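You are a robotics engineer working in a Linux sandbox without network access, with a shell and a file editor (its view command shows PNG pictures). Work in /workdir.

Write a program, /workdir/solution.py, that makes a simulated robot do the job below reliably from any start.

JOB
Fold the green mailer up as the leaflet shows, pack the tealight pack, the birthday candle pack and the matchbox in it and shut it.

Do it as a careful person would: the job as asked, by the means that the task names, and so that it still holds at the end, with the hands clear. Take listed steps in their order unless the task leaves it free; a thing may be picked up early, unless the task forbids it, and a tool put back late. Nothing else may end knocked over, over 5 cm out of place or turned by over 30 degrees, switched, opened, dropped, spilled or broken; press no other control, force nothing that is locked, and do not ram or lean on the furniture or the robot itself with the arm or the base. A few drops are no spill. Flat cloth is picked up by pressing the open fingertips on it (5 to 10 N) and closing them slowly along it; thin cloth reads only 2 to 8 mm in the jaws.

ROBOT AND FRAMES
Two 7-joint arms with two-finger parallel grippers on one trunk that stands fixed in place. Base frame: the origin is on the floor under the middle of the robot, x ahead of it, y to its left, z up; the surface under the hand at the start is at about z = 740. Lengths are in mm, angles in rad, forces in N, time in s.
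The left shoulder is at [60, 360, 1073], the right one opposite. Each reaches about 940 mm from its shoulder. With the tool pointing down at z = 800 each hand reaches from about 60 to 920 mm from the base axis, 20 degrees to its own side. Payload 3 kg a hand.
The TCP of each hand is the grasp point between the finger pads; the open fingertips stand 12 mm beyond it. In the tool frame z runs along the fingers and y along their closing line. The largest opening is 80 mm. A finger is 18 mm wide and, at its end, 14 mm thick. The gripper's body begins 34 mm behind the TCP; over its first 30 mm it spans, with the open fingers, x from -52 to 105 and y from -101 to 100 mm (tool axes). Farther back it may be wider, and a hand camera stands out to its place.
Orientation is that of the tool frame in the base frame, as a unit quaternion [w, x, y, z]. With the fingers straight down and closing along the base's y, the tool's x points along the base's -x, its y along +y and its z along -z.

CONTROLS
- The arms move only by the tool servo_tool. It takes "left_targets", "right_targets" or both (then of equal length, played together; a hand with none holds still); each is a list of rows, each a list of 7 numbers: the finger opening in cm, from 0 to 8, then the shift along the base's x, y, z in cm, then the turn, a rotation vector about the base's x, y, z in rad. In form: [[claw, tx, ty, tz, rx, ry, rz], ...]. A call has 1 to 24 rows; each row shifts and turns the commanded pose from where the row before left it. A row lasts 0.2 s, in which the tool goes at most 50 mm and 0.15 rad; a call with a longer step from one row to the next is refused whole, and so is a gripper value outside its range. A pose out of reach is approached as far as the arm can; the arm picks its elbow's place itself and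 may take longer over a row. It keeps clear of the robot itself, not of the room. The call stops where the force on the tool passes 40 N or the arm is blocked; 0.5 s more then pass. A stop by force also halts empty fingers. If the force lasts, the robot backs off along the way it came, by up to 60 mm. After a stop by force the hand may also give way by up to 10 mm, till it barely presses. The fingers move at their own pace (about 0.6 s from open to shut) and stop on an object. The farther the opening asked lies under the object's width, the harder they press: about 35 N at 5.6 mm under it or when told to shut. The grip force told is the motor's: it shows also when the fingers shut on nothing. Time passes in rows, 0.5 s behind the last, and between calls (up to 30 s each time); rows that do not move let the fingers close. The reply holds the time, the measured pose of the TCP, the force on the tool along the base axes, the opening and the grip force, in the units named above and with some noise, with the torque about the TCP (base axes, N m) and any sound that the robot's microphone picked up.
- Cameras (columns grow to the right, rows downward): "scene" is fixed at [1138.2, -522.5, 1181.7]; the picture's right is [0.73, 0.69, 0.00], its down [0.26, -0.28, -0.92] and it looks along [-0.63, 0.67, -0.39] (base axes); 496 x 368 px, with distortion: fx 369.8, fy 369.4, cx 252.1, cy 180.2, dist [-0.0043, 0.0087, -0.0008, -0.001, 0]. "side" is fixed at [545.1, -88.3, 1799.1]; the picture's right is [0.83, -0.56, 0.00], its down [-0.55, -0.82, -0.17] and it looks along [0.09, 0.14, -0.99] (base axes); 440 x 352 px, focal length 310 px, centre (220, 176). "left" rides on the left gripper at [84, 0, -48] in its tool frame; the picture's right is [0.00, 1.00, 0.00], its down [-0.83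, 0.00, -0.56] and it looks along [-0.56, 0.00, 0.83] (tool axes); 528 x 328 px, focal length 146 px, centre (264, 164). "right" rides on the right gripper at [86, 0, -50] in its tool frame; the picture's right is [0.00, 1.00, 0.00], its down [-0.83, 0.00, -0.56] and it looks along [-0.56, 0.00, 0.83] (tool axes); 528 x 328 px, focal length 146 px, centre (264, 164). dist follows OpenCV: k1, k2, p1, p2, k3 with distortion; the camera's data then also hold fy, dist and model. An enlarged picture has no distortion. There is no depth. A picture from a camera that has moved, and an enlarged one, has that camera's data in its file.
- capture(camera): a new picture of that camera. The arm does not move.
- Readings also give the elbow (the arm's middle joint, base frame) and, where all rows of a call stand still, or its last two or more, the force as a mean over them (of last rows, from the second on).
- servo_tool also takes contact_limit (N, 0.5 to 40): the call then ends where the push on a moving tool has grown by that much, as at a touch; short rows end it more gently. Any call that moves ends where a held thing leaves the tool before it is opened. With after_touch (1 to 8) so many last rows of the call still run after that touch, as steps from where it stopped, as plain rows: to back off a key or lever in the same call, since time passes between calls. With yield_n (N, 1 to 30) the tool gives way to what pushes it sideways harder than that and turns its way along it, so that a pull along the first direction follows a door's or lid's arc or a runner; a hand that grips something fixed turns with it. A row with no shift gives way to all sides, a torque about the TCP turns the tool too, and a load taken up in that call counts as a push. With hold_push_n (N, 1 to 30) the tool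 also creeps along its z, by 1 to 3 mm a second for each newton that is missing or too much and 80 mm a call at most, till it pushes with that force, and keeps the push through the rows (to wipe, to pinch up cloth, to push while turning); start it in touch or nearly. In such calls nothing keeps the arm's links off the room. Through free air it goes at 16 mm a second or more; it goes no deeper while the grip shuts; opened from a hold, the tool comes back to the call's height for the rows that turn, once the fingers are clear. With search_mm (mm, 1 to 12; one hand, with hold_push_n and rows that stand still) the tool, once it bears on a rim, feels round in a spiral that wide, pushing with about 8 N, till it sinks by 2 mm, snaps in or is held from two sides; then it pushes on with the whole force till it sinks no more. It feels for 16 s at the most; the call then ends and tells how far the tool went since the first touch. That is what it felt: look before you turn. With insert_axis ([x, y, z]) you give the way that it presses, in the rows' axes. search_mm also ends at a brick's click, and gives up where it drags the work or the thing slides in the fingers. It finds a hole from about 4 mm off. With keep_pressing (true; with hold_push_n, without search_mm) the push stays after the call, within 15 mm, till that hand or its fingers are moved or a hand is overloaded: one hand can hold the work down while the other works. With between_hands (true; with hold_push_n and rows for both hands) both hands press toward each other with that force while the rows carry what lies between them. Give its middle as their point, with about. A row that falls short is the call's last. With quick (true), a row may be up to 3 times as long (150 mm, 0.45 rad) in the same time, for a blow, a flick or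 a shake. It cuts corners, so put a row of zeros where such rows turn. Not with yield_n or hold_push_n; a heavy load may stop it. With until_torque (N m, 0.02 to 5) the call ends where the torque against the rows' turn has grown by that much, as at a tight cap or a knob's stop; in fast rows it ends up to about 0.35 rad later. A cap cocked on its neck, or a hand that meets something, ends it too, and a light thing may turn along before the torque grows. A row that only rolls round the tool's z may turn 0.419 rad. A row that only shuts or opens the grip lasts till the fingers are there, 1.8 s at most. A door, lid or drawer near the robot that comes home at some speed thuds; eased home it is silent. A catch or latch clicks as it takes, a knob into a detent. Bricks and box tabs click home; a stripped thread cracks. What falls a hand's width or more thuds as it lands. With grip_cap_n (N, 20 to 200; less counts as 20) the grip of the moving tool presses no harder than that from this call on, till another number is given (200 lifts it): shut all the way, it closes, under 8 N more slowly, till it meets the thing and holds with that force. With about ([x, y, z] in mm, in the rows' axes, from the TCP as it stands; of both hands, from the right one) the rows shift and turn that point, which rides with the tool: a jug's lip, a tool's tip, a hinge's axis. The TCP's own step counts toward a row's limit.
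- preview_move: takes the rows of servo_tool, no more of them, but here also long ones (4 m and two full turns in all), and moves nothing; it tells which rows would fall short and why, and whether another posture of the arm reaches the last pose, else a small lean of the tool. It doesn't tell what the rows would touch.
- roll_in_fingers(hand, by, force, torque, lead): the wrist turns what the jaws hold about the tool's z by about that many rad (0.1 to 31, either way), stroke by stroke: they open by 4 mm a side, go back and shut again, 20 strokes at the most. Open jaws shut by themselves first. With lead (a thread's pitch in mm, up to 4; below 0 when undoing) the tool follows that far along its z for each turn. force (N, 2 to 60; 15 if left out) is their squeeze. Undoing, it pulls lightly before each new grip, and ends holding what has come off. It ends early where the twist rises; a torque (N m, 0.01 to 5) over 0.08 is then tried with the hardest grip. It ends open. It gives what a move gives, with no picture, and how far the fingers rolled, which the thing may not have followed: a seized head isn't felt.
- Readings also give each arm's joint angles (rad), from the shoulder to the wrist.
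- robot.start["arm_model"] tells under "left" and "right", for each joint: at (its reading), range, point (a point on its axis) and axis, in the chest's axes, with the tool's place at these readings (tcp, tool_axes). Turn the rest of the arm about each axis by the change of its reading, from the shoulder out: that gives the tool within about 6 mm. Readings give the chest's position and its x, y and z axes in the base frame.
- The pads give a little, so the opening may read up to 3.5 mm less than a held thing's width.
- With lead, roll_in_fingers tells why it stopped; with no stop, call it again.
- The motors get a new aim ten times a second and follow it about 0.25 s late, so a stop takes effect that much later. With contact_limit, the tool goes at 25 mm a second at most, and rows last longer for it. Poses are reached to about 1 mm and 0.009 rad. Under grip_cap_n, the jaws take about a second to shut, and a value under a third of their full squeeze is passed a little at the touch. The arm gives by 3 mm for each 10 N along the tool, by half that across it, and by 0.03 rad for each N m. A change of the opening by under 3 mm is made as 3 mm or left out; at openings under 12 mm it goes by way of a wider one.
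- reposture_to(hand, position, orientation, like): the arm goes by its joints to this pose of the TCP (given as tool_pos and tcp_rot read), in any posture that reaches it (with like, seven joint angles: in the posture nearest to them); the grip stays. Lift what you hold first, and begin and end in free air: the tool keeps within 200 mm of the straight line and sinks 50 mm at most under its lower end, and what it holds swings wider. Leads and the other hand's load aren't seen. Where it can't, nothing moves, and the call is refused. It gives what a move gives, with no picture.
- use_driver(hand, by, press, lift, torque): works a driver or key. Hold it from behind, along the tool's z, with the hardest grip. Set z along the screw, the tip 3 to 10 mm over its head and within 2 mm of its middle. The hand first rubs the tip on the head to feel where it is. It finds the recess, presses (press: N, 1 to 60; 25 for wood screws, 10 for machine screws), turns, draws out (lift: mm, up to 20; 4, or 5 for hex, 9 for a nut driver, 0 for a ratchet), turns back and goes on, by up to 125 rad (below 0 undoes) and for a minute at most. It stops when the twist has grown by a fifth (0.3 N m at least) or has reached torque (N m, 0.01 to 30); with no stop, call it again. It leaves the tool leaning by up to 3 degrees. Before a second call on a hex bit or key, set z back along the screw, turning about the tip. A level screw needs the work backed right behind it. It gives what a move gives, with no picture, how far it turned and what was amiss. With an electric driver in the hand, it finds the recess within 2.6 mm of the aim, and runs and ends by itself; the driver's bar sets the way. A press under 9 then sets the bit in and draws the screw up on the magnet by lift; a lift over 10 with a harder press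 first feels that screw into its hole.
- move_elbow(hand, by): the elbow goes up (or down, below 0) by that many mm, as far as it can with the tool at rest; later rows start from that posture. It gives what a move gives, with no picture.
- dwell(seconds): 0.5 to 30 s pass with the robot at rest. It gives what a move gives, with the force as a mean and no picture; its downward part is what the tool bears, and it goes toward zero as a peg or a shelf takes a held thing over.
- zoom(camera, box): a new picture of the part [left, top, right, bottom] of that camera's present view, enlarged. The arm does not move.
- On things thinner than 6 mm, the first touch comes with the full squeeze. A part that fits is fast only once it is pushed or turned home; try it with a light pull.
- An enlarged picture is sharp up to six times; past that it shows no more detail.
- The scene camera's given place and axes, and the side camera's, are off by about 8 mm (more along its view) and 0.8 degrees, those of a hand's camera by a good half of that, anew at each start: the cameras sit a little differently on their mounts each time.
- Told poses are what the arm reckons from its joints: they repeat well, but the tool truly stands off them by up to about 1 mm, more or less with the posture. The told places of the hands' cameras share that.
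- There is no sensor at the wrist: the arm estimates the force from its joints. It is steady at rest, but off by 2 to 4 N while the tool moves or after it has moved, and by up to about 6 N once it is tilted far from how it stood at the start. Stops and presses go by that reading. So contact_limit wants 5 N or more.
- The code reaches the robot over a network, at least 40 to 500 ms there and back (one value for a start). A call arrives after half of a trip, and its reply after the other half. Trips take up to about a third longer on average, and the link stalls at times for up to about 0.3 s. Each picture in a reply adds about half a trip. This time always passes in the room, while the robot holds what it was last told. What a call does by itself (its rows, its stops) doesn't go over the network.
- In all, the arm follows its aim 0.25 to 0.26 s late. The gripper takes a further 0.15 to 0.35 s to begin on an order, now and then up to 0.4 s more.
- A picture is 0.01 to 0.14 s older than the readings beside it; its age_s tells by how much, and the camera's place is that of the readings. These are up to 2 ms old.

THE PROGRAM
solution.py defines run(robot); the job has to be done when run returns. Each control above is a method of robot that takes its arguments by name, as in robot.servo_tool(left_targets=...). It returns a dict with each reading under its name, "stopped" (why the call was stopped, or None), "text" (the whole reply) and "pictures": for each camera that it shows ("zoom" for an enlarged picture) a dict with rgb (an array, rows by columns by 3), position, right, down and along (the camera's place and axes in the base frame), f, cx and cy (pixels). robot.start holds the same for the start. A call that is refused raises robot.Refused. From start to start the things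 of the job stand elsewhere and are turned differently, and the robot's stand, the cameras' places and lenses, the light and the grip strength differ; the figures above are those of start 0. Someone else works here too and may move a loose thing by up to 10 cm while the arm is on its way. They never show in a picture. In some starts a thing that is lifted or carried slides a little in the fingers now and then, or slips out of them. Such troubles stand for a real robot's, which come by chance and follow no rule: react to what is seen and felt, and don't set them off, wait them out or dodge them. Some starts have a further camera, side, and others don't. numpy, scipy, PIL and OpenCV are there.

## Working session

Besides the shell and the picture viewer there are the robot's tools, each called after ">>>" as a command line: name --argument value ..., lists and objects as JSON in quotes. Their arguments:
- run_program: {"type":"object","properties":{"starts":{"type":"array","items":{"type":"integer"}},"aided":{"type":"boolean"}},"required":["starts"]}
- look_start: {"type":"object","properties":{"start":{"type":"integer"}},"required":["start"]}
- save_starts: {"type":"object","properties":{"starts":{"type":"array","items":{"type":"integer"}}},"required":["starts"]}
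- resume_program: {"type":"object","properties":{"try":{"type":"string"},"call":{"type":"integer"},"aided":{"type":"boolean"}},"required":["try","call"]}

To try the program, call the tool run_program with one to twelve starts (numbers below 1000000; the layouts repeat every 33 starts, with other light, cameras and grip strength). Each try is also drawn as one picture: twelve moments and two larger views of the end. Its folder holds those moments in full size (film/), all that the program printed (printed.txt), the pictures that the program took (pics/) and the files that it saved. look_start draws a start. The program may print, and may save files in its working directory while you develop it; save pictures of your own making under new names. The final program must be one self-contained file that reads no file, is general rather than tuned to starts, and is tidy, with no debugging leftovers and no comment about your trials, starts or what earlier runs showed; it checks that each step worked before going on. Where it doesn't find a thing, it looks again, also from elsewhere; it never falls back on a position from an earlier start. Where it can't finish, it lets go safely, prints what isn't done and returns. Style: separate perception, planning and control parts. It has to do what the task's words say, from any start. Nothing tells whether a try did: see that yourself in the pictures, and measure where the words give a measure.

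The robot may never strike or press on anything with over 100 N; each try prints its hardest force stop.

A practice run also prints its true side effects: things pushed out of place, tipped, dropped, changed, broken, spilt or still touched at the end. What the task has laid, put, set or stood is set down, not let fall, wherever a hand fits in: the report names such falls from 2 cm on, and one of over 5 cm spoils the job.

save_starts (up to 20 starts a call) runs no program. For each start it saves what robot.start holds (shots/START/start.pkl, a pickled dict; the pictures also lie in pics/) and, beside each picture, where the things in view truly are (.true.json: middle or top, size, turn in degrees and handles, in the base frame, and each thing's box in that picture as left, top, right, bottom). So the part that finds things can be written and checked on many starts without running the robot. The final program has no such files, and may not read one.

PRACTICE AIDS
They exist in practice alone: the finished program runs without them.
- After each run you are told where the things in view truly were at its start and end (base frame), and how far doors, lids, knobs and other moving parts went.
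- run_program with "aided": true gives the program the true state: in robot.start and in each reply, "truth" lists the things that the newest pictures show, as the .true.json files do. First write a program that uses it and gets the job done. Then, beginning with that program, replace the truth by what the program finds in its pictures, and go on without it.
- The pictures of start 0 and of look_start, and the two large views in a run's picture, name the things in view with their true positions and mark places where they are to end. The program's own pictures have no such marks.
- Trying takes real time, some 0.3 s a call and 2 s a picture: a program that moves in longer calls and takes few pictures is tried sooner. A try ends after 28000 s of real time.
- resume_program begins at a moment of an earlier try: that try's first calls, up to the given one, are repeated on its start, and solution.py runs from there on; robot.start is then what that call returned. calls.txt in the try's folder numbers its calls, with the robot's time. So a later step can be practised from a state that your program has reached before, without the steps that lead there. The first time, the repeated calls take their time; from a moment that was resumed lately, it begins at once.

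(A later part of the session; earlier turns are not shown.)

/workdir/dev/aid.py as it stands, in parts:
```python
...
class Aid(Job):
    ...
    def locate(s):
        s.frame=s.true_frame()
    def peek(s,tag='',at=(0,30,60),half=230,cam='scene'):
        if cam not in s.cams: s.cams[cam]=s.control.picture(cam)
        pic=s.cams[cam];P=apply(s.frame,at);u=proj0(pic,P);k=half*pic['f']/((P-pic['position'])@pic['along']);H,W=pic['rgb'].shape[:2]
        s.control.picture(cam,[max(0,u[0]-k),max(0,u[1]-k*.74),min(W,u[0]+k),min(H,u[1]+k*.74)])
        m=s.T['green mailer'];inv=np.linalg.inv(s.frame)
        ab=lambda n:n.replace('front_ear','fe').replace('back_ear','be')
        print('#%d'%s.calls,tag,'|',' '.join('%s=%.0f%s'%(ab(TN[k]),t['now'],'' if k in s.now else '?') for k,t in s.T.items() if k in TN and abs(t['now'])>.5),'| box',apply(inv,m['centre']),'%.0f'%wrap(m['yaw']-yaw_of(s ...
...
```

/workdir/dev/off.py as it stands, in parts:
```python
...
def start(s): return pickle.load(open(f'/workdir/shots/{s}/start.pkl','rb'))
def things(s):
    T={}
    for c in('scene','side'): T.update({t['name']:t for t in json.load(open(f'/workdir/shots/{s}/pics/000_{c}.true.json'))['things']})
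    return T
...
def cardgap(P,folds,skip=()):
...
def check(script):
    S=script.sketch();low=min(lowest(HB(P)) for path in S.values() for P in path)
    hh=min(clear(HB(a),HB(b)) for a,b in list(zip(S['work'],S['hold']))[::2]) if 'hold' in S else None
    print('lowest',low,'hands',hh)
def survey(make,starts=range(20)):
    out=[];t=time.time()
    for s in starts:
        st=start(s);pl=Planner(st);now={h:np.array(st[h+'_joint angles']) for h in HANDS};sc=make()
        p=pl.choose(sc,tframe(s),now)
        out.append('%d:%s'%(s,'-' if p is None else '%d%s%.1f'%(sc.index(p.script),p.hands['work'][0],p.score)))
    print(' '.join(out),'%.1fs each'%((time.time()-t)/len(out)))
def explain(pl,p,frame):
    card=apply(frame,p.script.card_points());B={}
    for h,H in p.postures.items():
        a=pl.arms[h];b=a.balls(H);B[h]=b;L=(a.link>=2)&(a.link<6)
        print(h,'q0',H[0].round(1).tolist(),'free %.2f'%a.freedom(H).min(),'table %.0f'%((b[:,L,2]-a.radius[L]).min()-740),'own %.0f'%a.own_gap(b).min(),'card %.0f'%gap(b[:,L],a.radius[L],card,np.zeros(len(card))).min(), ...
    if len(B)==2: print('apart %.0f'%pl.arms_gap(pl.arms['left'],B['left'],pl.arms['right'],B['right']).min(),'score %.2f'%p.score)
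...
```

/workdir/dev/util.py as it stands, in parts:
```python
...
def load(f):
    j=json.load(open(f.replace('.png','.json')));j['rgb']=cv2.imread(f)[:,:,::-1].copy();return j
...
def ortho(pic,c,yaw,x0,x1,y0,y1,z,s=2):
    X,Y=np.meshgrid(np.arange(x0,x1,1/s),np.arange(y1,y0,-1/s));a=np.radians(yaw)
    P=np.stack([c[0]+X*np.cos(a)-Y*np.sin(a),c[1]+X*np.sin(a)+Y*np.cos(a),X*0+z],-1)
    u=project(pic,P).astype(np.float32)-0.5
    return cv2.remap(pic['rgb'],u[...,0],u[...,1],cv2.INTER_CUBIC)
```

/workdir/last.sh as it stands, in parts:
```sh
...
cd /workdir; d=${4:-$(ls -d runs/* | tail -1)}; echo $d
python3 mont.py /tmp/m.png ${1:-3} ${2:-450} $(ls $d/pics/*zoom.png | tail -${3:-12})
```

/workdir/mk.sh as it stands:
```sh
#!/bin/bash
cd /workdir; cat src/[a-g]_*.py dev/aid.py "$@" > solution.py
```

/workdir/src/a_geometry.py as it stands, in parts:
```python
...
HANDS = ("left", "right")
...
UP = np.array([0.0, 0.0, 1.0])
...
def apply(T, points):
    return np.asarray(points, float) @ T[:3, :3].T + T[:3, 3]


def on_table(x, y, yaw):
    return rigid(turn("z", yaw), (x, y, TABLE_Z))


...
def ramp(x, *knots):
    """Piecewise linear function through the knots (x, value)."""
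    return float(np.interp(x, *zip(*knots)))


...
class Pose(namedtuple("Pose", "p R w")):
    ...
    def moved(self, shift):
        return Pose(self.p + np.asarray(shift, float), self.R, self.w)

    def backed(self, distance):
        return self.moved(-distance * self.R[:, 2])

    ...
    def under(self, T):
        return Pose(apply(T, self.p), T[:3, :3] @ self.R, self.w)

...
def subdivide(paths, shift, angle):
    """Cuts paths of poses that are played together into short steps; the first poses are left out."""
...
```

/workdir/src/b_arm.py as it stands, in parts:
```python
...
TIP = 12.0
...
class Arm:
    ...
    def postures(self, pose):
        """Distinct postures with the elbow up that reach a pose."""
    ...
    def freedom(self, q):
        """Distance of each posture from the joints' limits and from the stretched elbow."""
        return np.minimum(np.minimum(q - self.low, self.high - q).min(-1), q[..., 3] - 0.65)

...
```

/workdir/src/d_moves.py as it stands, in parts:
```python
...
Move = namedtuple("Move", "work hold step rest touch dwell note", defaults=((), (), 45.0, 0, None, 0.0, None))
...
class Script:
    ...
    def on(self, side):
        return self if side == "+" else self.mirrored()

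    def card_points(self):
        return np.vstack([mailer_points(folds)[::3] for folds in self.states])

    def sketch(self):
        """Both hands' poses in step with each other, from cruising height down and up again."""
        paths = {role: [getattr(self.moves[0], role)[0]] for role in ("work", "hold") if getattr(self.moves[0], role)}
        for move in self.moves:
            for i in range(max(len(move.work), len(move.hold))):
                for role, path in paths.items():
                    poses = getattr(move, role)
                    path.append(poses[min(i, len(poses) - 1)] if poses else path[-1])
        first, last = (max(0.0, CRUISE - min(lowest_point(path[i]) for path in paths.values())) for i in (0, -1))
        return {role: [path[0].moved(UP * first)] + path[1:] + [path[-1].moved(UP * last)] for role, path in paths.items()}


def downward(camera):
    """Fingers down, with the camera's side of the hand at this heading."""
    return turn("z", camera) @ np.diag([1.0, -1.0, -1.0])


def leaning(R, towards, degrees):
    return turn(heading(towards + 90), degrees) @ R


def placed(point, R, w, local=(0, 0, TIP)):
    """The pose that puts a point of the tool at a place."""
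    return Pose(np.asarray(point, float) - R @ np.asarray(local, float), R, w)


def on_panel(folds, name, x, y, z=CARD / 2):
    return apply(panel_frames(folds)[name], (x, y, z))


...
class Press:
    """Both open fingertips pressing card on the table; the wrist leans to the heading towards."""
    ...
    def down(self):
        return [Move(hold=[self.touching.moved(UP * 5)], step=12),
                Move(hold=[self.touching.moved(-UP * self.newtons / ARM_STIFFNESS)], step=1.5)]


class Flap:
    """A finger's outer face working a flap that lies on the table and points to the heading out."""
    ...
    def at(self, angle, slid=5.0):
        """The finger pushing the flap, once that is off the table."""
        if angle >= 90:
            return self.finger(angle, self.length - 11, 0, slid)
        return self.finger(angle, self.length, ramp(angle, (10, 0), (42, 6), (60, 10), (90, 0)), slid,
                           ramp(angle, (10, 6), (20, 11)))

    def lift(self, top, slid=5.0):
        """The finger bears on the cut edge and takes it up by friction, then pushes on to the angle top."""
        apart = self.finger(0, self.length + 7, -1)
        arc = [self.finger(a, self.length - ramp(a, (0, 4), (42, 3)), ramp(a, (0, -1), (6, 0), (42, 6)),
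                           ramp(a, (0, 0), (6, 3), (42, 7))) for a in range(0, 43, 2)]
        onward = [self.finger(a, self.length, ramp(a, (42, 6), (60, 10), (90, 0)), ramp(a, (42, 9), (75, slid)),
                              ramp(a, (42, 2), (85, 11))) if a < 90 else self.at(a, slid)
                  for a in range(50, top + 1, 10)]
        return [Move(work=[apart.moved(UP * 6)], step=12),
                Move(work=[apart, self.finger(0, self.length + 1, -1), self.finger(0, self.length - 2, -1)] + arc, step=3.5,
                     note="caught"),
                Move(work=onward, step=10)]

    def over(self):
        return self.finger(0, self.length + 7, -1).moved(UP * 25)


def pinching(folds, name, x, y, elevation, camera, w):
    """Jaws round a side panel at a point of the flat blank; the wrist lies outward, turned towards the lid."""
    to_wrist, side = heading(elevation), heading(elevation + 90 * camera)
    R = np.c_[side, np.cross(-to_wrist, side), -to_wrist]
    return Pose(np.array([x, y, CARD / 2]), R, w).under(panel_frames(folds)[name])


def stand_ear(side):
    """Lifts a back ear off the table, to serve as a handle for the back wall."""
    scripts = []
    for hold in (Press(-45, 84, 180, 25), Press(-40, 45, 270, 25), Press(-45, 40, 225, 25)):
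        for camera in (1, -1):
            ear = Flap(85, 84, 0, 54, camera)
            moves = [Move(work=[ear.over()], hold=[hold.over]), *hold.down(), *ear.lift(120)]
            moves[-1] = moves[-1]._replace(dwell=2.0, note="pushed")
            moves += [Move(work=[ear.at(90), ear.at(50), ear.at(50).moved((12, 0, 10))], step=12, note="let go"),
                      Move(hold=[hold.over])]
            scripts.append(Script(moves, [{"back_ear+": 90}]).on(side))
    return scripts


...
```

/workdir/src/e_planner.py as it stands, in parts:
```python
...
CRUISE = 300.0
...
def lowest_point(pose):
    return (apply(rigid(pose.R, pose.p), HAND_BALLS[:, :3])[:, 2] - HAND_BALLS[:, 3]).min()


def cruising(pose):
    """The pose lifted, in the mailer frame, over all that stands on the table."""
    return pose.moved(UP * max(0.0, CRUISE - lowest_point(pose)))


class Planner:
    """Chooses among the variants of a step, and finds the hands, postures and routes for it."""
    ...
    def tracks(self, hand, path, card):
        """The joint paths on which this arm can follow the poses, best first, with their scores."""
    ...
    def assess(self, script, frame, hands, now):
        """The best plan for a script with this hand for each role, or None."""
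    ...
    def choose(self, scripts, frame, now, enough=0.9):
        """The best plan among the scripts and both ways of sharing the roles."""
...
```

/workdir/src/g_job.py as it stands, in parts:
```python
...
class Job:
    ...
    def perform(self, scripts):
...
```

```bash
cd /workdir; python3 - <<'E'
s=open('src/d_moves.py').read()
s=s[:s.index('def stand_ear')]
s=s.replace("for a in range(50, top + 1, 10)]","for a in spaced(50, top, 10)]")
s=s.replace("def downward(camera):",'''def spaced(first, last, step):
    return np.linspace(first, last, math.ceil(abs(last - first) / step) + 1)


def downward(camera):''')
s+='''def flap_holder(x=-195.0):
    """Holds the blank by the flat side flap of negative x, clear of the walls and the lid."""
    return Press(x, 0, 180, 30, 16)


def held(hold, first, moves):
    """The moves of the working hand, from the pose first on, while the other hand holds the card down."""
    return [Move(work=[first], hold=[hold.over]), *hold.down(), *moves, Move(hold=[hold.over])]


def fold_front():
    """Lifts the front wall and bends it far over, so that it springs back to upright."""
    scripts = []
    for y, lean in ((95, 30), (95, 15)):
        for side, camera in itertools.product("+-", (1, -1)):
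            wall = Flap(28, -59, 270, 64.4, camera)
            moves = wall.lift(147)
            moves[-1] = moves[-1]._replace(dwell=7.0, note="pushed")
            moves.append(Move(work=[wall.at(a) for a in (130, 110, 90, 65)] + [wall.at(65).moved((0, -12, 15))], step=14))
            scripts.append(Script(held(Press(28, y, 90, lean), wall.over(), moves), [{"front": 90}]).on(side))
    return scripts


def stand_ear(side):
    """Lifts a back ear off the table, to serve as a handle for the back wall."""
    scripts = []
    for hold in (Press(-75, 88, 180, 25), Press(-40, 55, 270, 10)):
        for camera in (1, -1):
            ear = Flap(85, 84, 0, 54, camera)
            moves = ear.lift(115)
            moves[-1] = moves[-1]._replace(note="pushed")
            moves.append(Move(work=[ear.at(90), ear.at(50), ear.at(50).moved((12, 0, 10))], step=12))
            scripts.append(Script(held(hold, ear.over(), moves), [{"front": 85, "back_ear+": 90}]).on(side))
    return scripts


def raise_back(side):
    """Stands the back wall half way up by its ear, then flattens the ear again."""
    def grip(back, ear, w=0.0):
        return pinching({"back": back, "back_ear+": ear}, "back_ear+", 123, 97, 42, -1, w)

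    def poke(ear):
        R = leaning(downward(270), 270, 18)
        return placed(on_panel({"back": 50, "back_ear+": ear}, "back_ear+", 126, 98, 12), R, 0.0)

    arc = [grip(back, ramp(back, (0, 70), (92, 65))) for back in spaced(0, 92, 8)]
    moves = [Move(work=[grip(0, 66, 50)], step=12), Move(work=[grip(0, 70)], rest=5, note="gripped"),
             Move(work=arc, step=10, dwell=6.0, note="raised"),
             Move(work=[grip(back, 60) for back in (80, 66, 54)], step=10),
             Move(work=[grip(54, 60, 50)], rest=4),
             Move(work=[grip(54, 60, 50).backed(45), poke(85).moved((0, -10, 45)), poke(85)], step=15, note="let go"),
             Move(work=[poke(ear) for ear in spaced(75, -20, 12)], step=10, dwell=3.0, note="flattened"),
             Move(work=[poke(-20).moved((30, -25, 20))], step=12)]
    states = [{"front": 85, "back": back} for back in (0, 50, 92)]
    return [Script(held(flap_holder(x), grip(0, 66, 50).backed(45), moves), states).on(side) for x in (-195, -150)]


def crease_back():
    """Pushes the back wall far over from behind, so that it springs back to upright."""
    def behind(y, z, lean):
        return placed((-20, y, z), leaning(downward(90), 90, lean), 80.0, (-9, 0, TIP))

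    def on_wall(back, lean):
        return behind(*on_panel({"back": back}, "back", 0, 113, 0)[1:], lean)

    scripts = []
    for lean in (45, 35):
        arc = [on_wall(back, ramp(back, (90, lean), (147, 0))) for back in spaced(90, 147, 8)]
        moves = [Move(work=[behind(250, 160, 20), behind(200, 135, 30), behind(140, 100, lean), arc[0]], step=14, note="upright"),
                 Move(work=arc, step=8, dwell=7.0, note="pushed"),
                 Move(work=arc[::-2] + [arc[0], behind(120, 70, lean), behind(150, 110, 20)], step=14)]
        states = [{"front": 85, "back": back} for back in (50, 90, 145)]
        scripts += [Script(held(flap_holder(), behind(250, 230, 20), moves), states).on(side) for side in "+-"]
    return scripts


def fold_ear(wall, side):
    """Turns an ear of an upright wall in, and far enough for it to stay in."""
    name, inward = wall + "_ear+", 1 if wall == "front" else -1

    def poke(ear):
        part = ramp(ear, (10, 0), (90, 1))
        if wall == "front":
            R, radius, height = downward(270), 40, 35
        else:
            R, radius, height = leaning(downward(-90 * part), -90 * part, 35 - 12 * part), 46 - 10 * part, 24 + 18 * part
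        point = on_panel({wall: 86, name: ear}, name, 85 + radius, -inward * (59 + height), ramp(ear, (90, -13), (145, -15)))
        return placed(point, R, 0.0)

    arc = [poke(ear) for ear in spaced(-25, 145, 12)]
    moves = [Move(work=[arc[0]], step=25), Move(work=arc, step=12, dwell=6.0, note="pushed"),
             Move(work=[poke(ear) for ear in (125, 105, 85, 65)], step=14)]
    first = arc[0].moved((0, 0, 50) if wall == "front" else (45, 0, 40))
    return [Script(held(flap_holder(x), first, moves), [{"front": 85, "back": 85}]).on(side) for x in (-170, -205)]
'''
open('src/d_moves.py','w').write(s)
E
python3 - <<'E'
import json
t=json.load(open('/workdir/shots/0/pics/000_side.true.json'))['things']
for x in t:
    if 'leaflet' in x['name'].lower() or 'back wall' in x['name'] or 'tealight' in x['name']: print(x)
print([x['name'] for x in t])
E
cat > /tmp/t.py <<'E'
exec(open('/workdir/dev/off.py').read())
for n,m in(('front',fold_front),('ear',lambda:stand_ear('+')+stand_ear('-')),('raise',lambda:raise_back('+')+raise_back('-')),('crease',crease_back),('fe+',lambda:fold_ear('front','+')),('fe-',lambda:fold_ear('front','-')),('be+',lambda:fold_ear('back','+')),('be-',lambda:fold_ear('back','-'))):
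    print(n);check(m()[0]);survey(m)
E
time python3 /tmp/t.py
```

```text
{'name': 'tealight pack', 'centre': [647.0, -114.0, 749.0], 'size': [82.0, 42.0, 19.0], 'yaw': 82.0, 'tilt': 0, 'foot_top_z': [740.0, 759.0], 'box': [240, 204, 261, 231]}
{'name': 'green mailer back wall', 'centre': [553.0, 270.0, 741.0], 'moves': 'turns', 'axis': [0.92, -0.39, 0.0], 'pivot': [541.0, 240.0, 741.0], 'now': -0.0, 'shut_open': [90.0, 0.0], 'box': [142, 129, 192, 155]}
['green mailer', 'tealight pack', 'green mailer inside', 'birthday candle pack', 'matchbox', 'green mailer back wall', 'green mailer left back ear', 'green mailer lid', 'green mailer right back ear', 'green mailer left outer wall', 'green mailer left lid wing', 'green mailer right outer wall', 'green mailer right lid wing', 'green mailer left wall top', 'green mailer front wall', 'green mailer right wall top']
front
lowest (12.6, 'fin+') hands (-10.5, 'palm2', 'cam')
0:0r1.0 1:0r1.0 2:1l1.0 3:0r1.0 4:0r1.0 5:0r0.4 6:3l0.9 7:0r1.1 8:1r1.0 9:0r1.0 10:0r1.0 11:0r1.0 12:0r1.0 13:0r1.0 14:0r1.0 15:0r1.0 16:1r1.0 17:0r1.0 18:0r1.0 19:1r1.0 0.5s each
ear
lowest (13.4, 'fin+') hands (16.8, 'palm2', 'cam')
0:- 1:0r0.5 2:6r1.0 3:6l0.8 4:0r1.0 5:0r1.0 6:0r1.0 7:- 8:0r1.0 9:- 10:1l1.0 11:1l1.0 12:3r0.8 13:7l0.4 14:0r1.0 15:0r1.0 16:0r1.0 17:- 18:6l0.4 19:0r1.0 0.9s each
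raise
lowest (-10.2, 'cam') hands (106.1, 'palm', 'cam')
0:- 1:- 2:- 3:3l0.4 4:- 5:3l0.9 6:3l0.4 7:- 8:- 9:- 10:2r0.3 11:- 12:2l0.1 13:- 14:- 15:- 16:- 17:- 18:- 19:- 0.5s each
crease
lowest (12.0, 'fin+') hands (4.0, 'palm3', 'cam')
0:- 1:- 2:- 3:- 4:- 5:- 6:- 7:- 8:- 9:- 10:- 11:- 12:- 13:- 14:- 15:- 16:- 17:- 18:- 19:- 0.5s each
fe+
lowest (12.0, 'fin+') hands (60.7, 'palm2', 'cam')
0:0l0.4 1:0l0.4 2:0l1.0 3:0l0.6 4:0r0.8 5:0r1.0 6:- 7:- 8:0r1.0 9:0l0.4 10:0r0.5 11:0r0.5 12:0l0.4 13:- 14:0r0.7 15:0r1.0 16:0r1.0 17:0r0.8 18:0l0.4 19:0r1.0 0.3s each
fe-
lowest (12.0, 'fin+') hands (60.7, 'palm2', 'cam')
0:- 1:0l0.4 2:- 3:0l1.0 4:1l0.8 5:0l1.0 6:0l1.0 7:- 8:1l0.9 9:- 10:0r1.0 11:- 12:0l0.9 13:0l0.3 14:1l0.7 15:0l1.0 16:1l0.5 17:- 18:0l0.3 19:1l0.3 0.3s each
be+
lowest (10.4, 'cam') hands (63.9, 'palm2', 'cam')
0:- 1:- 2:- 3:- 4:0r0.8 5:0r1.0 6:0r0.4 7:- 8:0r1.0 9:- 10:0l0.9 11:- 12:- 13:- 14:0r0.6 15:1r0.9 16:0r1.0 17:- 18:- 19:0r1.0 0.2s each
be-
lowest (10.4, 'cam') hands (63.9, 'palm2', 'cam')
0:- 1:- 2:1r0.3 3:- 4:- 5:0l0.5 6:0l0.4 7:- 8:1l0.2 9:- 10:- 11:- 12:- 13:- 14:- 15:- 16:- 17:- 18:- 19:- 0.2s each
real	1m10.241s
user	1m7.634s
sys	0m2.300s
```

```bash
cd /workdir; cat dev/util.py; python3 - <<'E'
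exec(open('/workdir/dev/off.py').read())
for s in range(20):
    T=things(s);m=T['green mailer']
    print(s,m['centre'][:2],m['yaw'],[(k[:5],v['centre'][:2],v.get('yaw')) for k,v in T.items() if 'mailer' not in k],list(start(s)['pictures']))
E
```

```text
import json,cv2,numpy as np
def load(f):
    j=json.load(open(f.replace('.png','.json')));j['rgb']=cv2.imread(f)[:,:,::-1].copy();return j
def project(pic,P):
    d=np.array(P,float)-np.array(pic['position'])
    z=d@np.array(pic['along'])
    return np.stack([pic['cx']+pic['f']*(d@np.array(pic['right']))/z,pic['cy']+pic['f']*(d@np.array(pic['down']))/z],-1)
def ortho(pic,c,yaw,x0,x1,y0,y1,z,s=2):
    X,Y=np.meshgrid(np.arange(x0,x1,1/s),np.arange(y1,y0,-1/s));a=np.radians(yaw)
    P=np.stack([c[0]+X*np.cos(a)-Y*np.sin(a),c[1]+X*np.sin(a)+Y*np.cos(a),X*0+z],-1)
    u=project(pic,P).astype(np.float32)-0.5
    return cv2.remap(pic['rgb'],u[...,0],u[...,1],cv2.INTER_CUBIC)
0 [518.0, 186.0] -23.0 [('teali', [647.0, -114.0], 82.0), ('birth', [774.0, -51.0], -132.0), ('match', [760.0, 27.0], -127.0)] ['scene', 'right', 'left', 'side']
1 [487.0, 160.0] -45.0 [('teali', [768.0, -180.0], 103.0), ('birth', [710.0, -76.0], -157.0), ('match', [873.0, -143.0], 173.0)] ['scene', 'right', 'left', 'side']
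2 [551.0, 177.0] 125.0 [('teali', [676.0, -90.0], 76.0), ('birth', [767.0, -154.0], -30.0), ('match', [852.0, 100.0], 120.0)] ['scene', 'right', 'left', 'side']
3 [536.0, 137.0] -42.0 [('teali', [819.0, 45.0], -17.0), ('birth', [788.0, -153.0], -92.0), ('match', [642.0, -120.0], 81.0)] ['scene', 'right', 'left', 'side']
4 [524.0, 130.0] -62.0 [('teali', [771.0, -16.0], 12.0), ('birth', [809.0, -125.0], -90.0), ('match', [682.0, -143.0], -123.0)] ['scene', 'right', 'left', 'side']
5 [492.0, -276.0] -43.0 [('teali', [375.0, -638.0], -75.0), ('birth', [414.0, -515.0], 151.0), ('match', [376.0, -435.0], -15.0)] ['scene', 'right', 'left', 'side']
6 [420.0, -220.0] -75.0 [('teali', [364.0, -437.0], -87.0), ('birth', [401.0, -577.0], -57.0), ('match', [500.0, -509.0], -112.0)] ['scene', 'right', 'left', 'side']
7 [618.0, 115.0] -6.0 [('teali', [586.0, -100.0], -86.0), ('birth', [727.0, -175.0], 139.0), ('match', [750.0, -105.0], -24.0)] ['scene', 'right', 'left', 'side']
8 [536.0, 137.0] -71.0 [('teali', [744.0, -168.0], 167.0), ('birth', [743.0, -15.0], 124.0), ('match', [812.0, 34.0], 137.0)] ['scene', 'right', 'left', 'side']
9 [520.0, 238.0] -32.0 [('teali', [802.0, 17.0], 26.0), ('birth', [851.0, -93.0], -78.0), ('match', [765.0, 203.0], 138.0)] ['scene', 'right', 'left', 'side']
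10 [497.0, 140.0] 32.0 [('teali', [656.0, -65.0], -103.0), ('birth', [558.0, -93.0], 57.0), ('match', [414.0, -149.0], 63.0), ('yello', [732.0, -257.0], None)] ['scene', 'right', 'left', 'side']
11 [517.0, 126.0] -1.0 [('teali', [832.0, 47.0], 50.0), ('birth', [744.0, -199.0], 46.0), ('match', [703.0, -82.0], 142.0)] ['scene', 'right', 'left', 'side']
12 [474.0, 53.0] -48.0 [('teali', [685.0, -155.0], -35.0), ('birth', [821.0, -38.0], -87.0), ('match', [796.0, -203.0], 54.0)] ['scene', 'right', 'left', 'side']
13 [520.0, 237.0] -45.0 [('teali', [569.0, -61.0], 89.0), ('birth', [702.0, -87.0], -65.0), ('match', [794.0, 93.0], 19.0)] ['scene', 'right', 'left', 'side']
14 [517.0, 133.0] -59.0 [('teali', [667.0, -271.0], 155.0), ('birth', [759.0, -216.0], 138.0), ('match', [674.0, -145.0], 115.0)] ['scene', 'right', 'left', 'side']
15 [565.0, 136.0] -64.0 [('teali', [611.0, -189.0], 135.0), ('birth', [760.0, -289.0], -6.0), ('match', [745.0, -158.0], -122.0)] ['scene', 'right', 'left', 'side']
16 [477.0, 100.0] -78.0 [('teali', [806.0, -239.0], -45.0), ('birth', [629.0, -65.0], 3.0), ('match', [747.0, -78.0], 22.0)] ['scene', 'right', 'left', 'side']
17 [580.0, 237.0] -46.0 [('teali', [824.0, 77.0], -21.0), ('birth', [703.0, -79.0], -32.0), ('match', [754.0, -9.0], -126.0)] ['scene', 'right', 'left', 'side']
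18 [499.0, 202.0] -39.0 [('teali', [554.0, -24.0], -74.0), ('birth', [787.0, 79.0], 155.0), ('match', [714.0, -40.0], 54.0)] ['scene', 'right', 'left', 'side']
19 [502.0, 218.0] -76.0 [('teali', [539.0, -213.0], -58.0), ('birth', [566.0, -83.0], -119.0), ('match', [680.0, -2.0], 144.0)] ['scene', 'right', 'left', 'side']
```

```bash
cd /workdir; cat > /tmp/t.py <<'E'
exec(open('/workdir/dev/off.py').read())
import sys;sys.path.insert(0,'/workdir/dev')
from util import *
ims=[]
for s in (0,1,2,5,6,7,9,10,11,13,17,19):
    pic=start(s)['pictures']['side']
    cy=-250 if s in(5,6) else 100
    im=ortho(pic,(600,cy),-90,-600,600,-500,550,740,0.33).copy()
    P=lambda x,y:(int((-(y-cy)+600)*.33),int((550-(x-600))*.33))
    for x in range(200,1100,200): cv2.line(im,P(x,-900),P(x,900),(0,255,255),1) if x in(400,800) else 0
    cv2.line(im,P(0,0),P(1200,0),(255,0,255),1)
    cv2.putText(im,str(s),(5,20),0,.7,(255,0,0),2);ims.append(im)
M=np.vstack([np.hstack(ims[i:i+4]) for i in(0,4,8)]);cv2.imwrite('/tmp/m.png',M[:,:,::-1])
E
python3 /tmp/t.py
```

```text
(no output)
```

View /tmp/m.png

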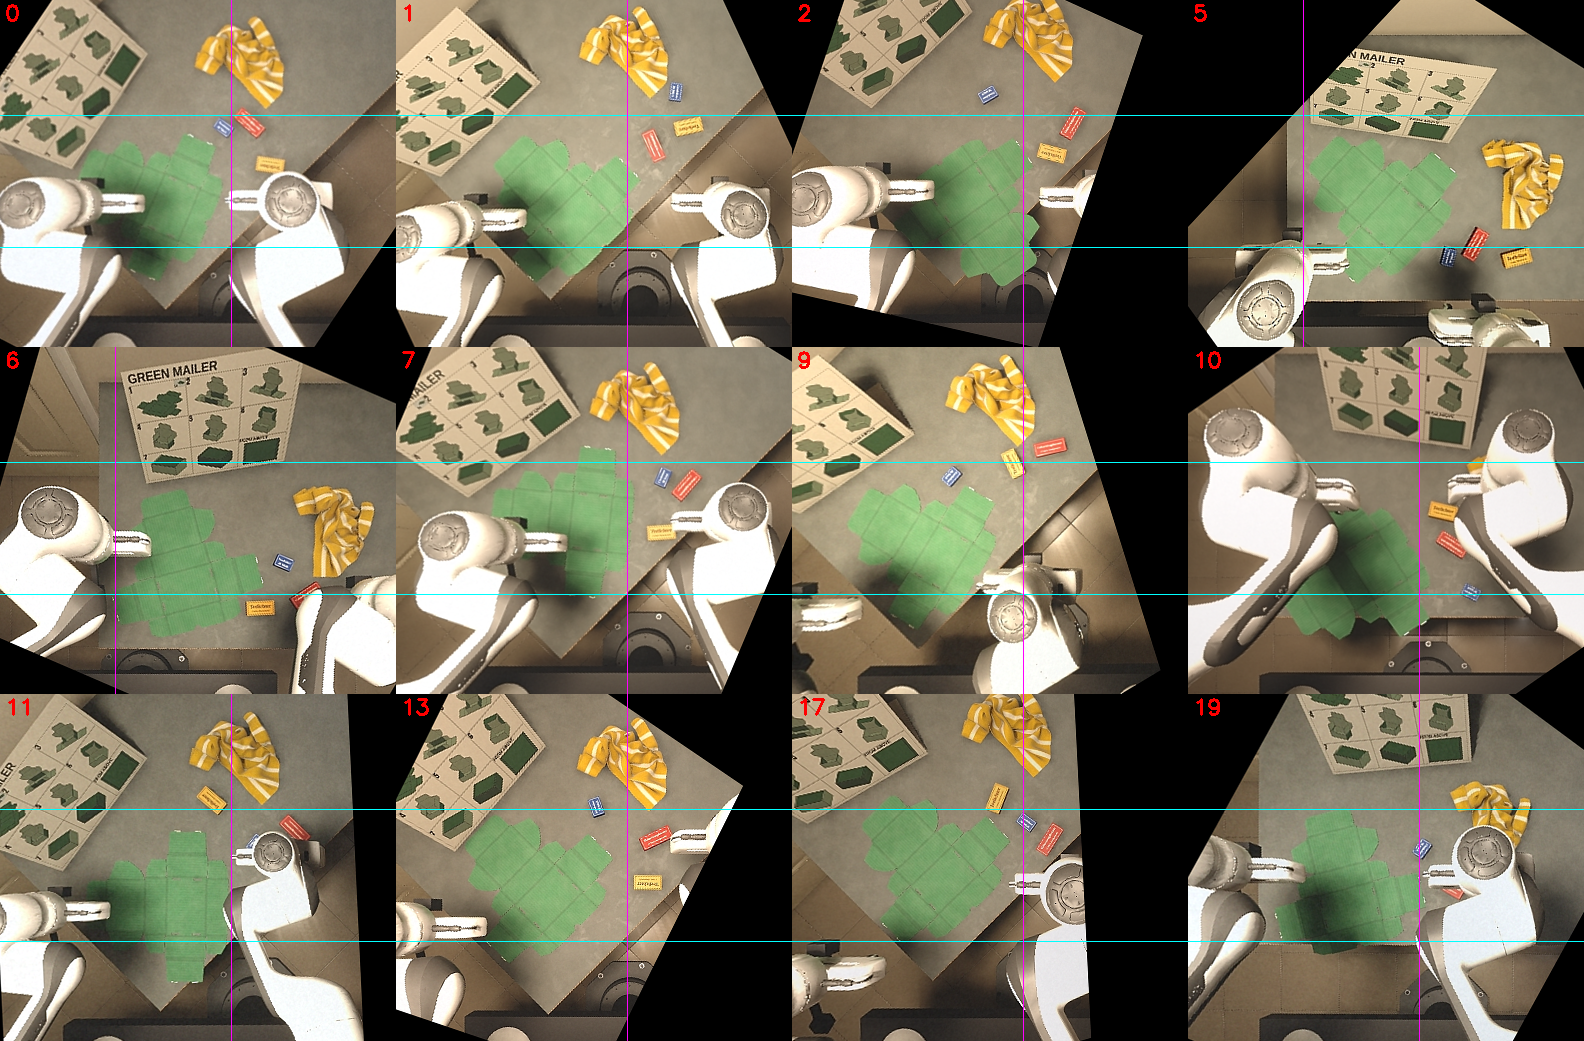

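```bash
cd /workdir; cat >> dev/off.py <<'E'
def why(script,frame,s=0):
    pl=Planner(start(s));sk=script.sketch()
    paths=subdivide({r:[p.under(frame) for p in path] for r,path in sk.items()},60,.25)
    for role,path in paths.items():
        path=[sk[role][0].under(frame)]+path
        for h in HANDS:
            a=pl.arms[h];o=''
            for P in path[::2]:
                q=a.postures(P);o+='.' if not len(q) else str(int(np.clip(a.freedom(q).max()*10,0,9)))
            t=pl.tracks(h,path,apply(frame,script.card_points()))
            print(role,h[0],o,None if t is None else round(t[2][0],2))
def fmap(make,poses,s=0):
    st=start(s);pl=Planner(st);now={h:np.array(st[h+'_joint angles']) for h in HANDS};sc=make();out=[]
    for v in poses:
        p=pl.choose(sc,on_table(*v),now);out.append('  -  ' if p is None else '%d%s%.1f'%(sc.index(p.script),p.hands['work'][0],p.score))
    return ' '.join(out)
E
cat > /tmp/t.py <<'E'
exec(open('/workdir/dev/off.py').read())
a=Planner(start(0)).arms['left'];print(a.low,a.high)
F=on_table(520,150,-90)
for n,sc in(('raise+',raise_back('+')[0]),('raise-',raise_back('-')[0]),('crease+',crease_back()[0]),('crease-',crease_back()[1]),('be-',fold_ear('back','-')[0]),('be+',fold_ear('back','+')[0])):
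    print(n);why(sc,F)
E
time python3 /tmp/t.py
```

```text
[-2.9 -1.7 -2.9  0.1 -2.9 -0.6 -3.6] [2.9 1.7 2.9 3.  2.9 3.1 2.1]
raise+
work l ......599975899888988899 None
work r ....10699871899999888899 None
hold l 766777777777777777777666 1.5
hold r ........................ None
raise-
work l 456677998751776677778766 0.15
work r ..........23...765310.0. None
hold l 899888888888888888888999 1.63
hold r 778899999999999999999878 1.5
crease+
work l ......07899889755775 None
work r ..........4681...... None
hold l 76677777777777777666 1.5
hold r .................... None
crease-
work l .......6899989644764 None
work r .........26894...... None
hold l 89988888888888888999 1.63
hold r 77889999999999999878 1.5
be-
work l 9999999877666667645 0.54
work r .........2678762330 None
hold l 9999888888888888999 1.64
hold r 7889999999999999887 1.39
be+
work l 2111111368788878889 0.54
work r 9999999998888888899 1.2
hold l 7667777777777777667 1.5
hold r ................... None
real	0m9.363s
user	0m9.267s
sys	0m0.260s
```

```bash
cd /workdir; python3 - <<'E'
s=open('src/d_moves.py').read()
s=s.replace("for y, lean in ((95, 30), (95, 15)):","for y, lean in ((125, 30), (150, 15)):")
s=s.replace('"back_ear+", 123, 97, 42, -1, w)','"back_ear+", 121, 100, 46, -1, w)')
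s=s.replace("ramp(back, (0, 70), (92, 65))) for back in spaced(0, 92, 8)]","ramp(back, (0, 70), (84, 58))) for back in spaced(0, 84, 8)]")
s=s.replace("[grip(back, 60) for back in (80, 66, 54)]","[grip(back, 55) for back in (72, 60, 48)]").replace("grip(54, 60, 50)","grip(48, 55, 50)")
s=s.replace('{"back": 50, "back_ear+": ear}','{"back": 46, "back_ear+": ear}').replace("for back in (0, 50, 92)]","for back in (0, 50, 84)]")
s=s.replace("held(flap_holder(x), grip(0, 66, 50).backed(45), moves)","held(flap_holder(x), grip(0, 66, 50).backed(45), moves, entry=placed((130, 40, 200), downward(270), 50.0))")
s=s.replace("placed((-20, y, z), leaning(downward(90), 90, lean), 80.0","placed((0, y, z), leaning(downward(90), 90, lean), 80.0")
s=s.replace("behind(250, 160, 20), behind(200, 135, 30)","behind(252, 150, 12), behind(200, 125, 28)")
s=s.replace("held(flap_holder(), behind(250, 230, 20), moves)","held(flap_holder(), behind(252, 215, 0), moves, entry=behind(110, 260, 0))")
s=s.replace('''def held(hold, first, moves):
    """The moves of the working hand, from the pose first on, while the other hand holds the card down."""
    return [Move(work=[first], hold=[hold.over]), *hold.down(), *moves, Move(hold=[hold.over])]''','''def held(hold, first, moves, entry=None):
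    """The moves of the working hand, from the pose first on, while the other hand holds the card down."""
    approach = [entry, first] if entry else [first]
    return [Move(work=approach, hold=[hold.over]), *hold.down(), *moves, Move(hold=[hold.over])]''')
s=s.replace("[path[0].moved(UP * first)] + path[1:] + [path[-1].moved(UP * last)]","[path[0].moved(UP * first)] + path[1:] + [path[-1].moved(UP * last)]")
s=s.replace('''        first, last = (max(0.0, CRUISE - min(lowest_point(path[i]) for path in paths.values())) for i in (0, -1))
        return {role: [path[0].moved(UP * first)] + path[1:] + [path[-1].moved(UP * last)] for role, path in paths.items()}''','''        return {role: [cruising(path[0])] + path[1:] + [cruising(path[-1])] for role, path in paths.items()}''')
open('src/d_moves.py','w').write(s)
E
cat > /tmp/t.py <<'E'
exec(open('/workdir/dev/off.py').read())
PS=[(470,200,-67),(500,160,-72),(520,230,-66),(570,260,-65),(570,260,-55),(560,150,-75),(450,120,-75),(430,-170,-112),(480,0,-90)]
for n,m in(('front',fold_front),('ear',lambda:stand_ear('+')+stand_ear('-')),('raise',lambda:raise_back('+')+raise_back('-')),('crease',crease_back),('fe+',lambda:fold_ear('front','+')),('fe-',lambda:fold_ear('front','-')),('be+',lambda:fold_ear('back','+')),('be-',lambda:fold_ear('back','-'))):
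    print('%-7s'%n,fmap(m,PS),end=' ');check(m()[0])
g=lambda b,e,w=0:pinching({"back": b, "back_ear+": e}, "back_ear+", 121, 100, 46, -1, w)
for b,e,w in((0,66,50),(0,70,0),(40,64,0),(70,60,0),(84,58,0),(48,55,50)): print(b,cardgap(g(b,e,w),{'back':b,'back_ear+':e,'front':85},('tip+','tip-','fin+','fin-')))
sc=fold_ear('back','+')[0];arc=sc.moves[4].work
for P,e in zip(arc,spaced(-25,145,12)): print(round(e),cardgap(P,{'back':86,'front':85,'back_ear+':max(e,0),'front_ear+':85},('tip+','tip-')))
E
time python3 /tmp/t.py
```

```text
front   0r1.0 1r1.0 0r1.0 0r1.0 0r1.0 0r1.0 1r1.0 0l1.0 0l1.0 lowest (12.6, 'fin+') hands (18.0, 'palm3', 'cam')
ear     0r1.0 0r1.0 0r1.0   -     -   0r1.0 0r1.0 4l1.0 0r1.0 lowest (13.4, 'fin+') hands (16.8, 'palm2', 'cam')
raise     -   2l0.2 2l0.2 2l0.3 3l0.4 2l0.3 2l0.1 0r0.0 0r0.4 lowest (0.8, 'palm') hands (106.1, 'palm', 'cam')
crease    -     -     -     -     -     -     -     -     -   lowest (12.0, 'fin+') hands (24.0, 'palm2', 'cam')
fe+     0r0.6 0r1.0 0r1.0 0r1.0 0r1.0 0r1.1 0r0.6   -   0r1.0 lowest (12.0, 'fin+') hands (60.7, 'palm2', 'cam')
fe-       -   1l0.4 1l0.4 1l0.8 0l0.8 0l1.0   -     -   0l1.0 lowest (12.0, 'fin+') hands (60.7, 'palm2', 'cam')
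be+     0r0.6 0r1.0 0r1.0   -     -   0r1.0 0r0.5   -   1r0.6 lowest (10.4, 'cam') hands (63.9, 'palm2', 'cam')
be-       -     -     -   1l0.4   -   1l0.6   -     -   1l0.6 lowest (10.4, 'cam') hands (63.9, 'palm2', 'cam')
0 [(13.1, 'wing+', 'blk'), (15.7, 'back_ear+', 'palm'), (24.7, 'lid', 'blk')]
0 [(10.9, 'back_ear+', 'root+'), (14.7, 'wing+', 'blk'), (24.2, 'lid', 'blk')]
40 [(10.9, 'back_ear+', 'root+'), (12.3, 'wing+', 'blk'), (24.9, 'lid', 'blk')]
70 [(2.4, 'front_ear+', 'cam'), (10.6, 'wing+', 'blk'), (10.9, 'back_ear+', 'root+')]
84 [(2.3, 'front_ear+', 'cam'), (7.9, 'front', 'palm'), (9.8, 'wing+', 'blk')]
48 [(8.6, 'wing+', 'blk'), (15.7, 'back_ear+', 'palm'), (26.0, 'lid', 'blk')]
-25 [(3.1, 'wing+', 'nose2'), (3.4, 'back_ear+', 'root+'), (26.6, 'inner+', 'cam')]
-14 [(-0.4, 'back_ear+', 'fin+'), (1.6, 'wing+', 'blk'), (23.1, 'inner+', 'cam')]
-2 [(-5.7, 'back_ear+', 'fin+'), (-1.0, 'wing+', 'blk'), (21.4, 'inner+', 'cam')]
9 [(-4.0, 'back_ear+', 'fin+'), (0.5, 'wing+', 'blk'), (21.9, 'inner+', 'cam')]
20 [(-5.1, 'back_ear+', 'fin+'), (-1.6, 'wing+', 'blk'), (20.9, 'inner+', 'cam')]
32 [(-4.3, 'back_ear+', 'fin+'), (-2.8, 'wing+', 'blk'), (16.7, 'front_ear+', 'palm')]
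43 [(-3.0, 'back_ear+', 'fin+'), (-2.6, 'wing+', 'blk'), (5.5, 'front_ear+', 'palm')]
54 [(-1.7, 'back_ear+', 'fin+'), (0.5, 'wing+', 'blk'), (1.8, 'front_ear+', 'palm')]
66 [(-0.1, 'back_ear+', 'fin+'), (3.3, 'wing+', 'blk'), (7.6, 'front_ear+', 'palm')]
77 [(1.5, 'back_ear+', 'fin+'), (6.4, 'wing+', 'blk'), (14.1, 'front_ear+', 'fin+')]
88 [(2.8, 'back_ear+', 'fin+'), (9.3, 'wing+', 'blk'), (10.4, 'front', 'cam')]
100 [(4.1, 'back_ear+', 'fin+'), (11.5, 'lid', 'blk'), (11.6, 'wing+', 'blk')]
111 [(5.7, 'back_ear+', 'fin+'), (12.6, 'front', 'cam'), (12.6, 'lid', 'blk')]
122 [(7.4, 'back_ear+', 'fin+'), (12.3, 'lid', 'blk'), (12.4, 'front', 'cam')]
134 [(9.2, 'back_ear+', 'fin+'), (10.7, 'lid', 'blk'), (10.7, 'wing+', 'blk')]
145 [(7.7, 'lid', 'blk'), (7.8, 'wing+', 'blk'), (8.4, 'front', 'cam')]
real	0m27.187s
user	0m26.351s
sys	0m0.878s
```

```bash
cd /workdir; cat >> dev/off.py <<'E'
def why2(script,v,order,s=0):
    st=start(s);pl=Planner(st);now={h:np.array(st[h+'_joint angles']) for h in HANDS}
    p=pl.assess(script,on_table(*v),dict(zip(('work','hold'),order)),now)
    if p: explain(pl,p,on_table(*v))
    else: why(script,on_table(*v),s)
E
cat > /tmp/t.py <<'E'
exec(open('/workdir/dev/off.py').read())
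for v in((500,160,-72),(520,230,-66)):
  for n,sc in(('raise-',raise_back('-')[0]),('crease-',crease_back()[1]),('fe-',fold_ear('front','-')[0]),('be-',fold_ear('back','-')[0])):
    print(n,v);why2(sc,v,HANDS)
E
time python3 /tmp/t.py
```

```text
raise- (500, 160, -72)
left q0 [0.8, -0.3, -0.6, 2.4, -0.2, 1.0, 0.6] free 0.13 table 116 own 122 card -2 speed 0.79
right q0 [1.1, 0.2, -0.7, 2.0, 0.8, 1.1, 1.3] free 0.78 table 141 own 170 card 83 speed 0.12
apart 104 score 0.21
crease- (500, 160, -72)
left q0 [0.7, 0.1, -0.4, 2.0, 0.1, 1.0, -2.6] free 0.57 table 154 own 154 card -27 speed 0.28
right q0 [1.1, 0.2, -0.7, 2.0, 0.8, 1.1, 1.3] free 0.78 table 141 own 170 card 75 speed 0.12
apart 26 score -0.64
fe- (500, 160, -72)
left q0 [-0.0, -0.7, 0.4, 2.7, 0.3, 1.1, 0.4] free 0.12 table 197 own 141 card 54 speed 0.56
right q0 [1.2, 0.2, -0.7, 2.0, 0.8, 1.1, 1.3] free 0.75 table 141 own 170 card 74 speed 0.11
apart 90 score 0.41
be- (500, 160, -72)
work l 6566676555555555533 None
work r ........06888886665 None
hold l 7898888888888888987 1.62
hold r 8999999999999999998 1.59
raise- (520, 230, -66)
left q0 [0.7, -0.4, -0.7, 2.4, -0.3, 1.0, 0.6] free 0.20 table 116 own 122 card -4 speed 0.79
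right q0 [1.1, 0.5, -0.7, 1.6, 0.9, 1.3, 1.3] free 0.78 table 138 own 172 card 92 speed 0.10
apart 83 score 0.18
crease- (520, 230, -66)
left q0 [0.8, 0.1, -0.7, 2.0, 0.1, 1.0, -2.6] free 0.55 table 154 own 145 card -26 speed 0.29
right q0 [1.1, 0.5, -0.7, 1.6, 0.9, 1.3, 1.3] free 0.78 table 138 own 172 card 83 speed 0.10
apart 16 score -0.63
fe- (520, 230, -66)
left q0 [-0.2, -0.7, 0.4, 2.7, 0.3, 1.1, 0.4] free 0.11 table 197 own 140 card 54 speed 0.57
right q0 [1.1, 0.5, -0.7, 1.6, 0.9, 1.2, 1.3] free 0.77 table 137 own 172 card 85 speed 0.10
apart 89 score 0.38
be- (520, 230, -66)
work l 7666676565555565533 None
work r .........0456640110 None
hold l 8998888888888888998 1.62
hold r 8998888888888888998 1.63
real	0m3.732s
user	0m3.625s
sys	0m0.182s
```

```bash
cd /workdir; python3 - <<'E'
s=open('src/b_arm.py').read()
s=s.replace("np.minimum(q - self.low, self.high - q).min(-1)","np.minimum(q - self.low, (self.high - q) * [1, 1, 1, 2.5, 1, 1, 1]).min(-1)")
open('src/b_arm.py','w').write(s)
s=open('src/d_moves.py').read()
s=s.replace('''        states = [{"front": 85, "back": back} for back in (50, 90, 145)]
''','''        states = [{"front": 85, "back": 145}]
''')
s=s.replace('''[{"front": 85, "back": back} for back in (0, 50, 84)]''','''[{"front": 85, "back": 45}]''')
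open('src/d_moves.py','w').write(s)
E
cat > /tmp/t.py <<'E'
exec(open('/workdir/dev/off.py').read())
PS=[(565,136,-64),(524,130,-62),(536,137,-71),(520,230,-66),(570,260,-65),(600,200,-65),(600,100,-75),(480,-170,-112),(520,0,-90)]
for n,m in(('ear',lambda:stand_ear('+')+stand_ear('-')),('raise',lambda:raise_back('+')+raise_back('-')),('crease',crease_back),('fe+',lambda:fold_ear('front','+')),('fe-',lambda:fold_ear('front','-')),('be+',lambda:fold_ear('back','+')),('be-',lambda:fold_ear('back','-'))):
    print('%-7s'%n,fmap(m,PS))
E
python3 /tmp/t.py
cat > dev/x3.py <<'E'
def main(j):
    j.locate();j.perform(fold_front());j.peek('F done')
    j.locate();j.perform(stand_ear('-'));j.peek('ear done')
    j.locate();j.perform(raise_back('-'));j.peek('raise done')
    j.locate();j.perform(crease_back());j.peek('crease done')
E
./mk.sh dev/x3.py
```

```text
ear     0r1.0 0r1.0 0r1.0 0r1.0   -     -   0r1.0 0r1.0 0r1.0
raise   2l0.5   -   2l0.5 2l0.3 2l0.3 2l0.6 2l0.6 0r0.2 2l0.6
crease  3l0.5 1l1.0 3l1.0 1l1.0 3l0.2   -     -   0r1.0   -  
fe+     0r1.0 0r1.0 0r1.0 0r1.0 0r1.0 0r1.0 0r1.1 1r0.5 0r1.1
fe-     0l1.1 0l1.0 0l1.0 0l0.9 0l1.0 0l1.1 0l1.1 0l1.0 0l1.1
be+     0r1.0 0r1.0 0r1.0 0r1.0   -     -   0r1.0   -   0r0.9
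be-       -     -   1l0.3   -   1l0.4 1l0.6 1l0.9 0l1.0 1l0.9
```

```bash
cd /workdir; cat > /tmp/t.py <<'E'
exec(open('/workdir/dev/off.py').read())
PS=[(565,136,-64),(524,130,-62),(536,137,-71),(520,230,-66),(570,260,-65),(600,200,-65),(600,100,-75),(480,-170,-112),(520,0,-90)]
for n,m in(('ear-',lambda:stand_ear('-')),('raise+',lambda:raise_back('+'))):
    print('%-7s'%n,fmap(m,PS))
for o in (HANDS,HANDS[::-1]):
  why2(raise_back('+')[0],(536,137,-71),o)
why2(raise_back('-')[0],(536,137,-71),HANDS)
E
python3 /tmp/t.py
```

```text
ear-    0l1.0 0l1.0 0l1.0 2l1.0   -     -   0l1.0 0l1.0 0l1.1
raise+    -     -     -     -     -     -     -   0r0.2 0r0.6
work l 9998....268866779899999999 None
work r 9996.....48999899999989999 None
hold l 99999999999999999999999999 1.38
hold r .......................... None
work l 9998....268866779899999999 None
work r 9996.....48999899999989999 None
hold l 99999999999999999999999999 1.38
hold r .......................... None
left q0 [0.9, -0.2, -0.7, 2.3, -0.2, 1.0, 0.7] free 0.15 table 116 own 129 card 32 speed 0.59
right q0 [1.0, 0.3, -0.7, 1.8, 0.8, 1.2, 1.2] free 0.85 table 141 own 171 card 146 speed 0.11
apart 104 score 0.52
```

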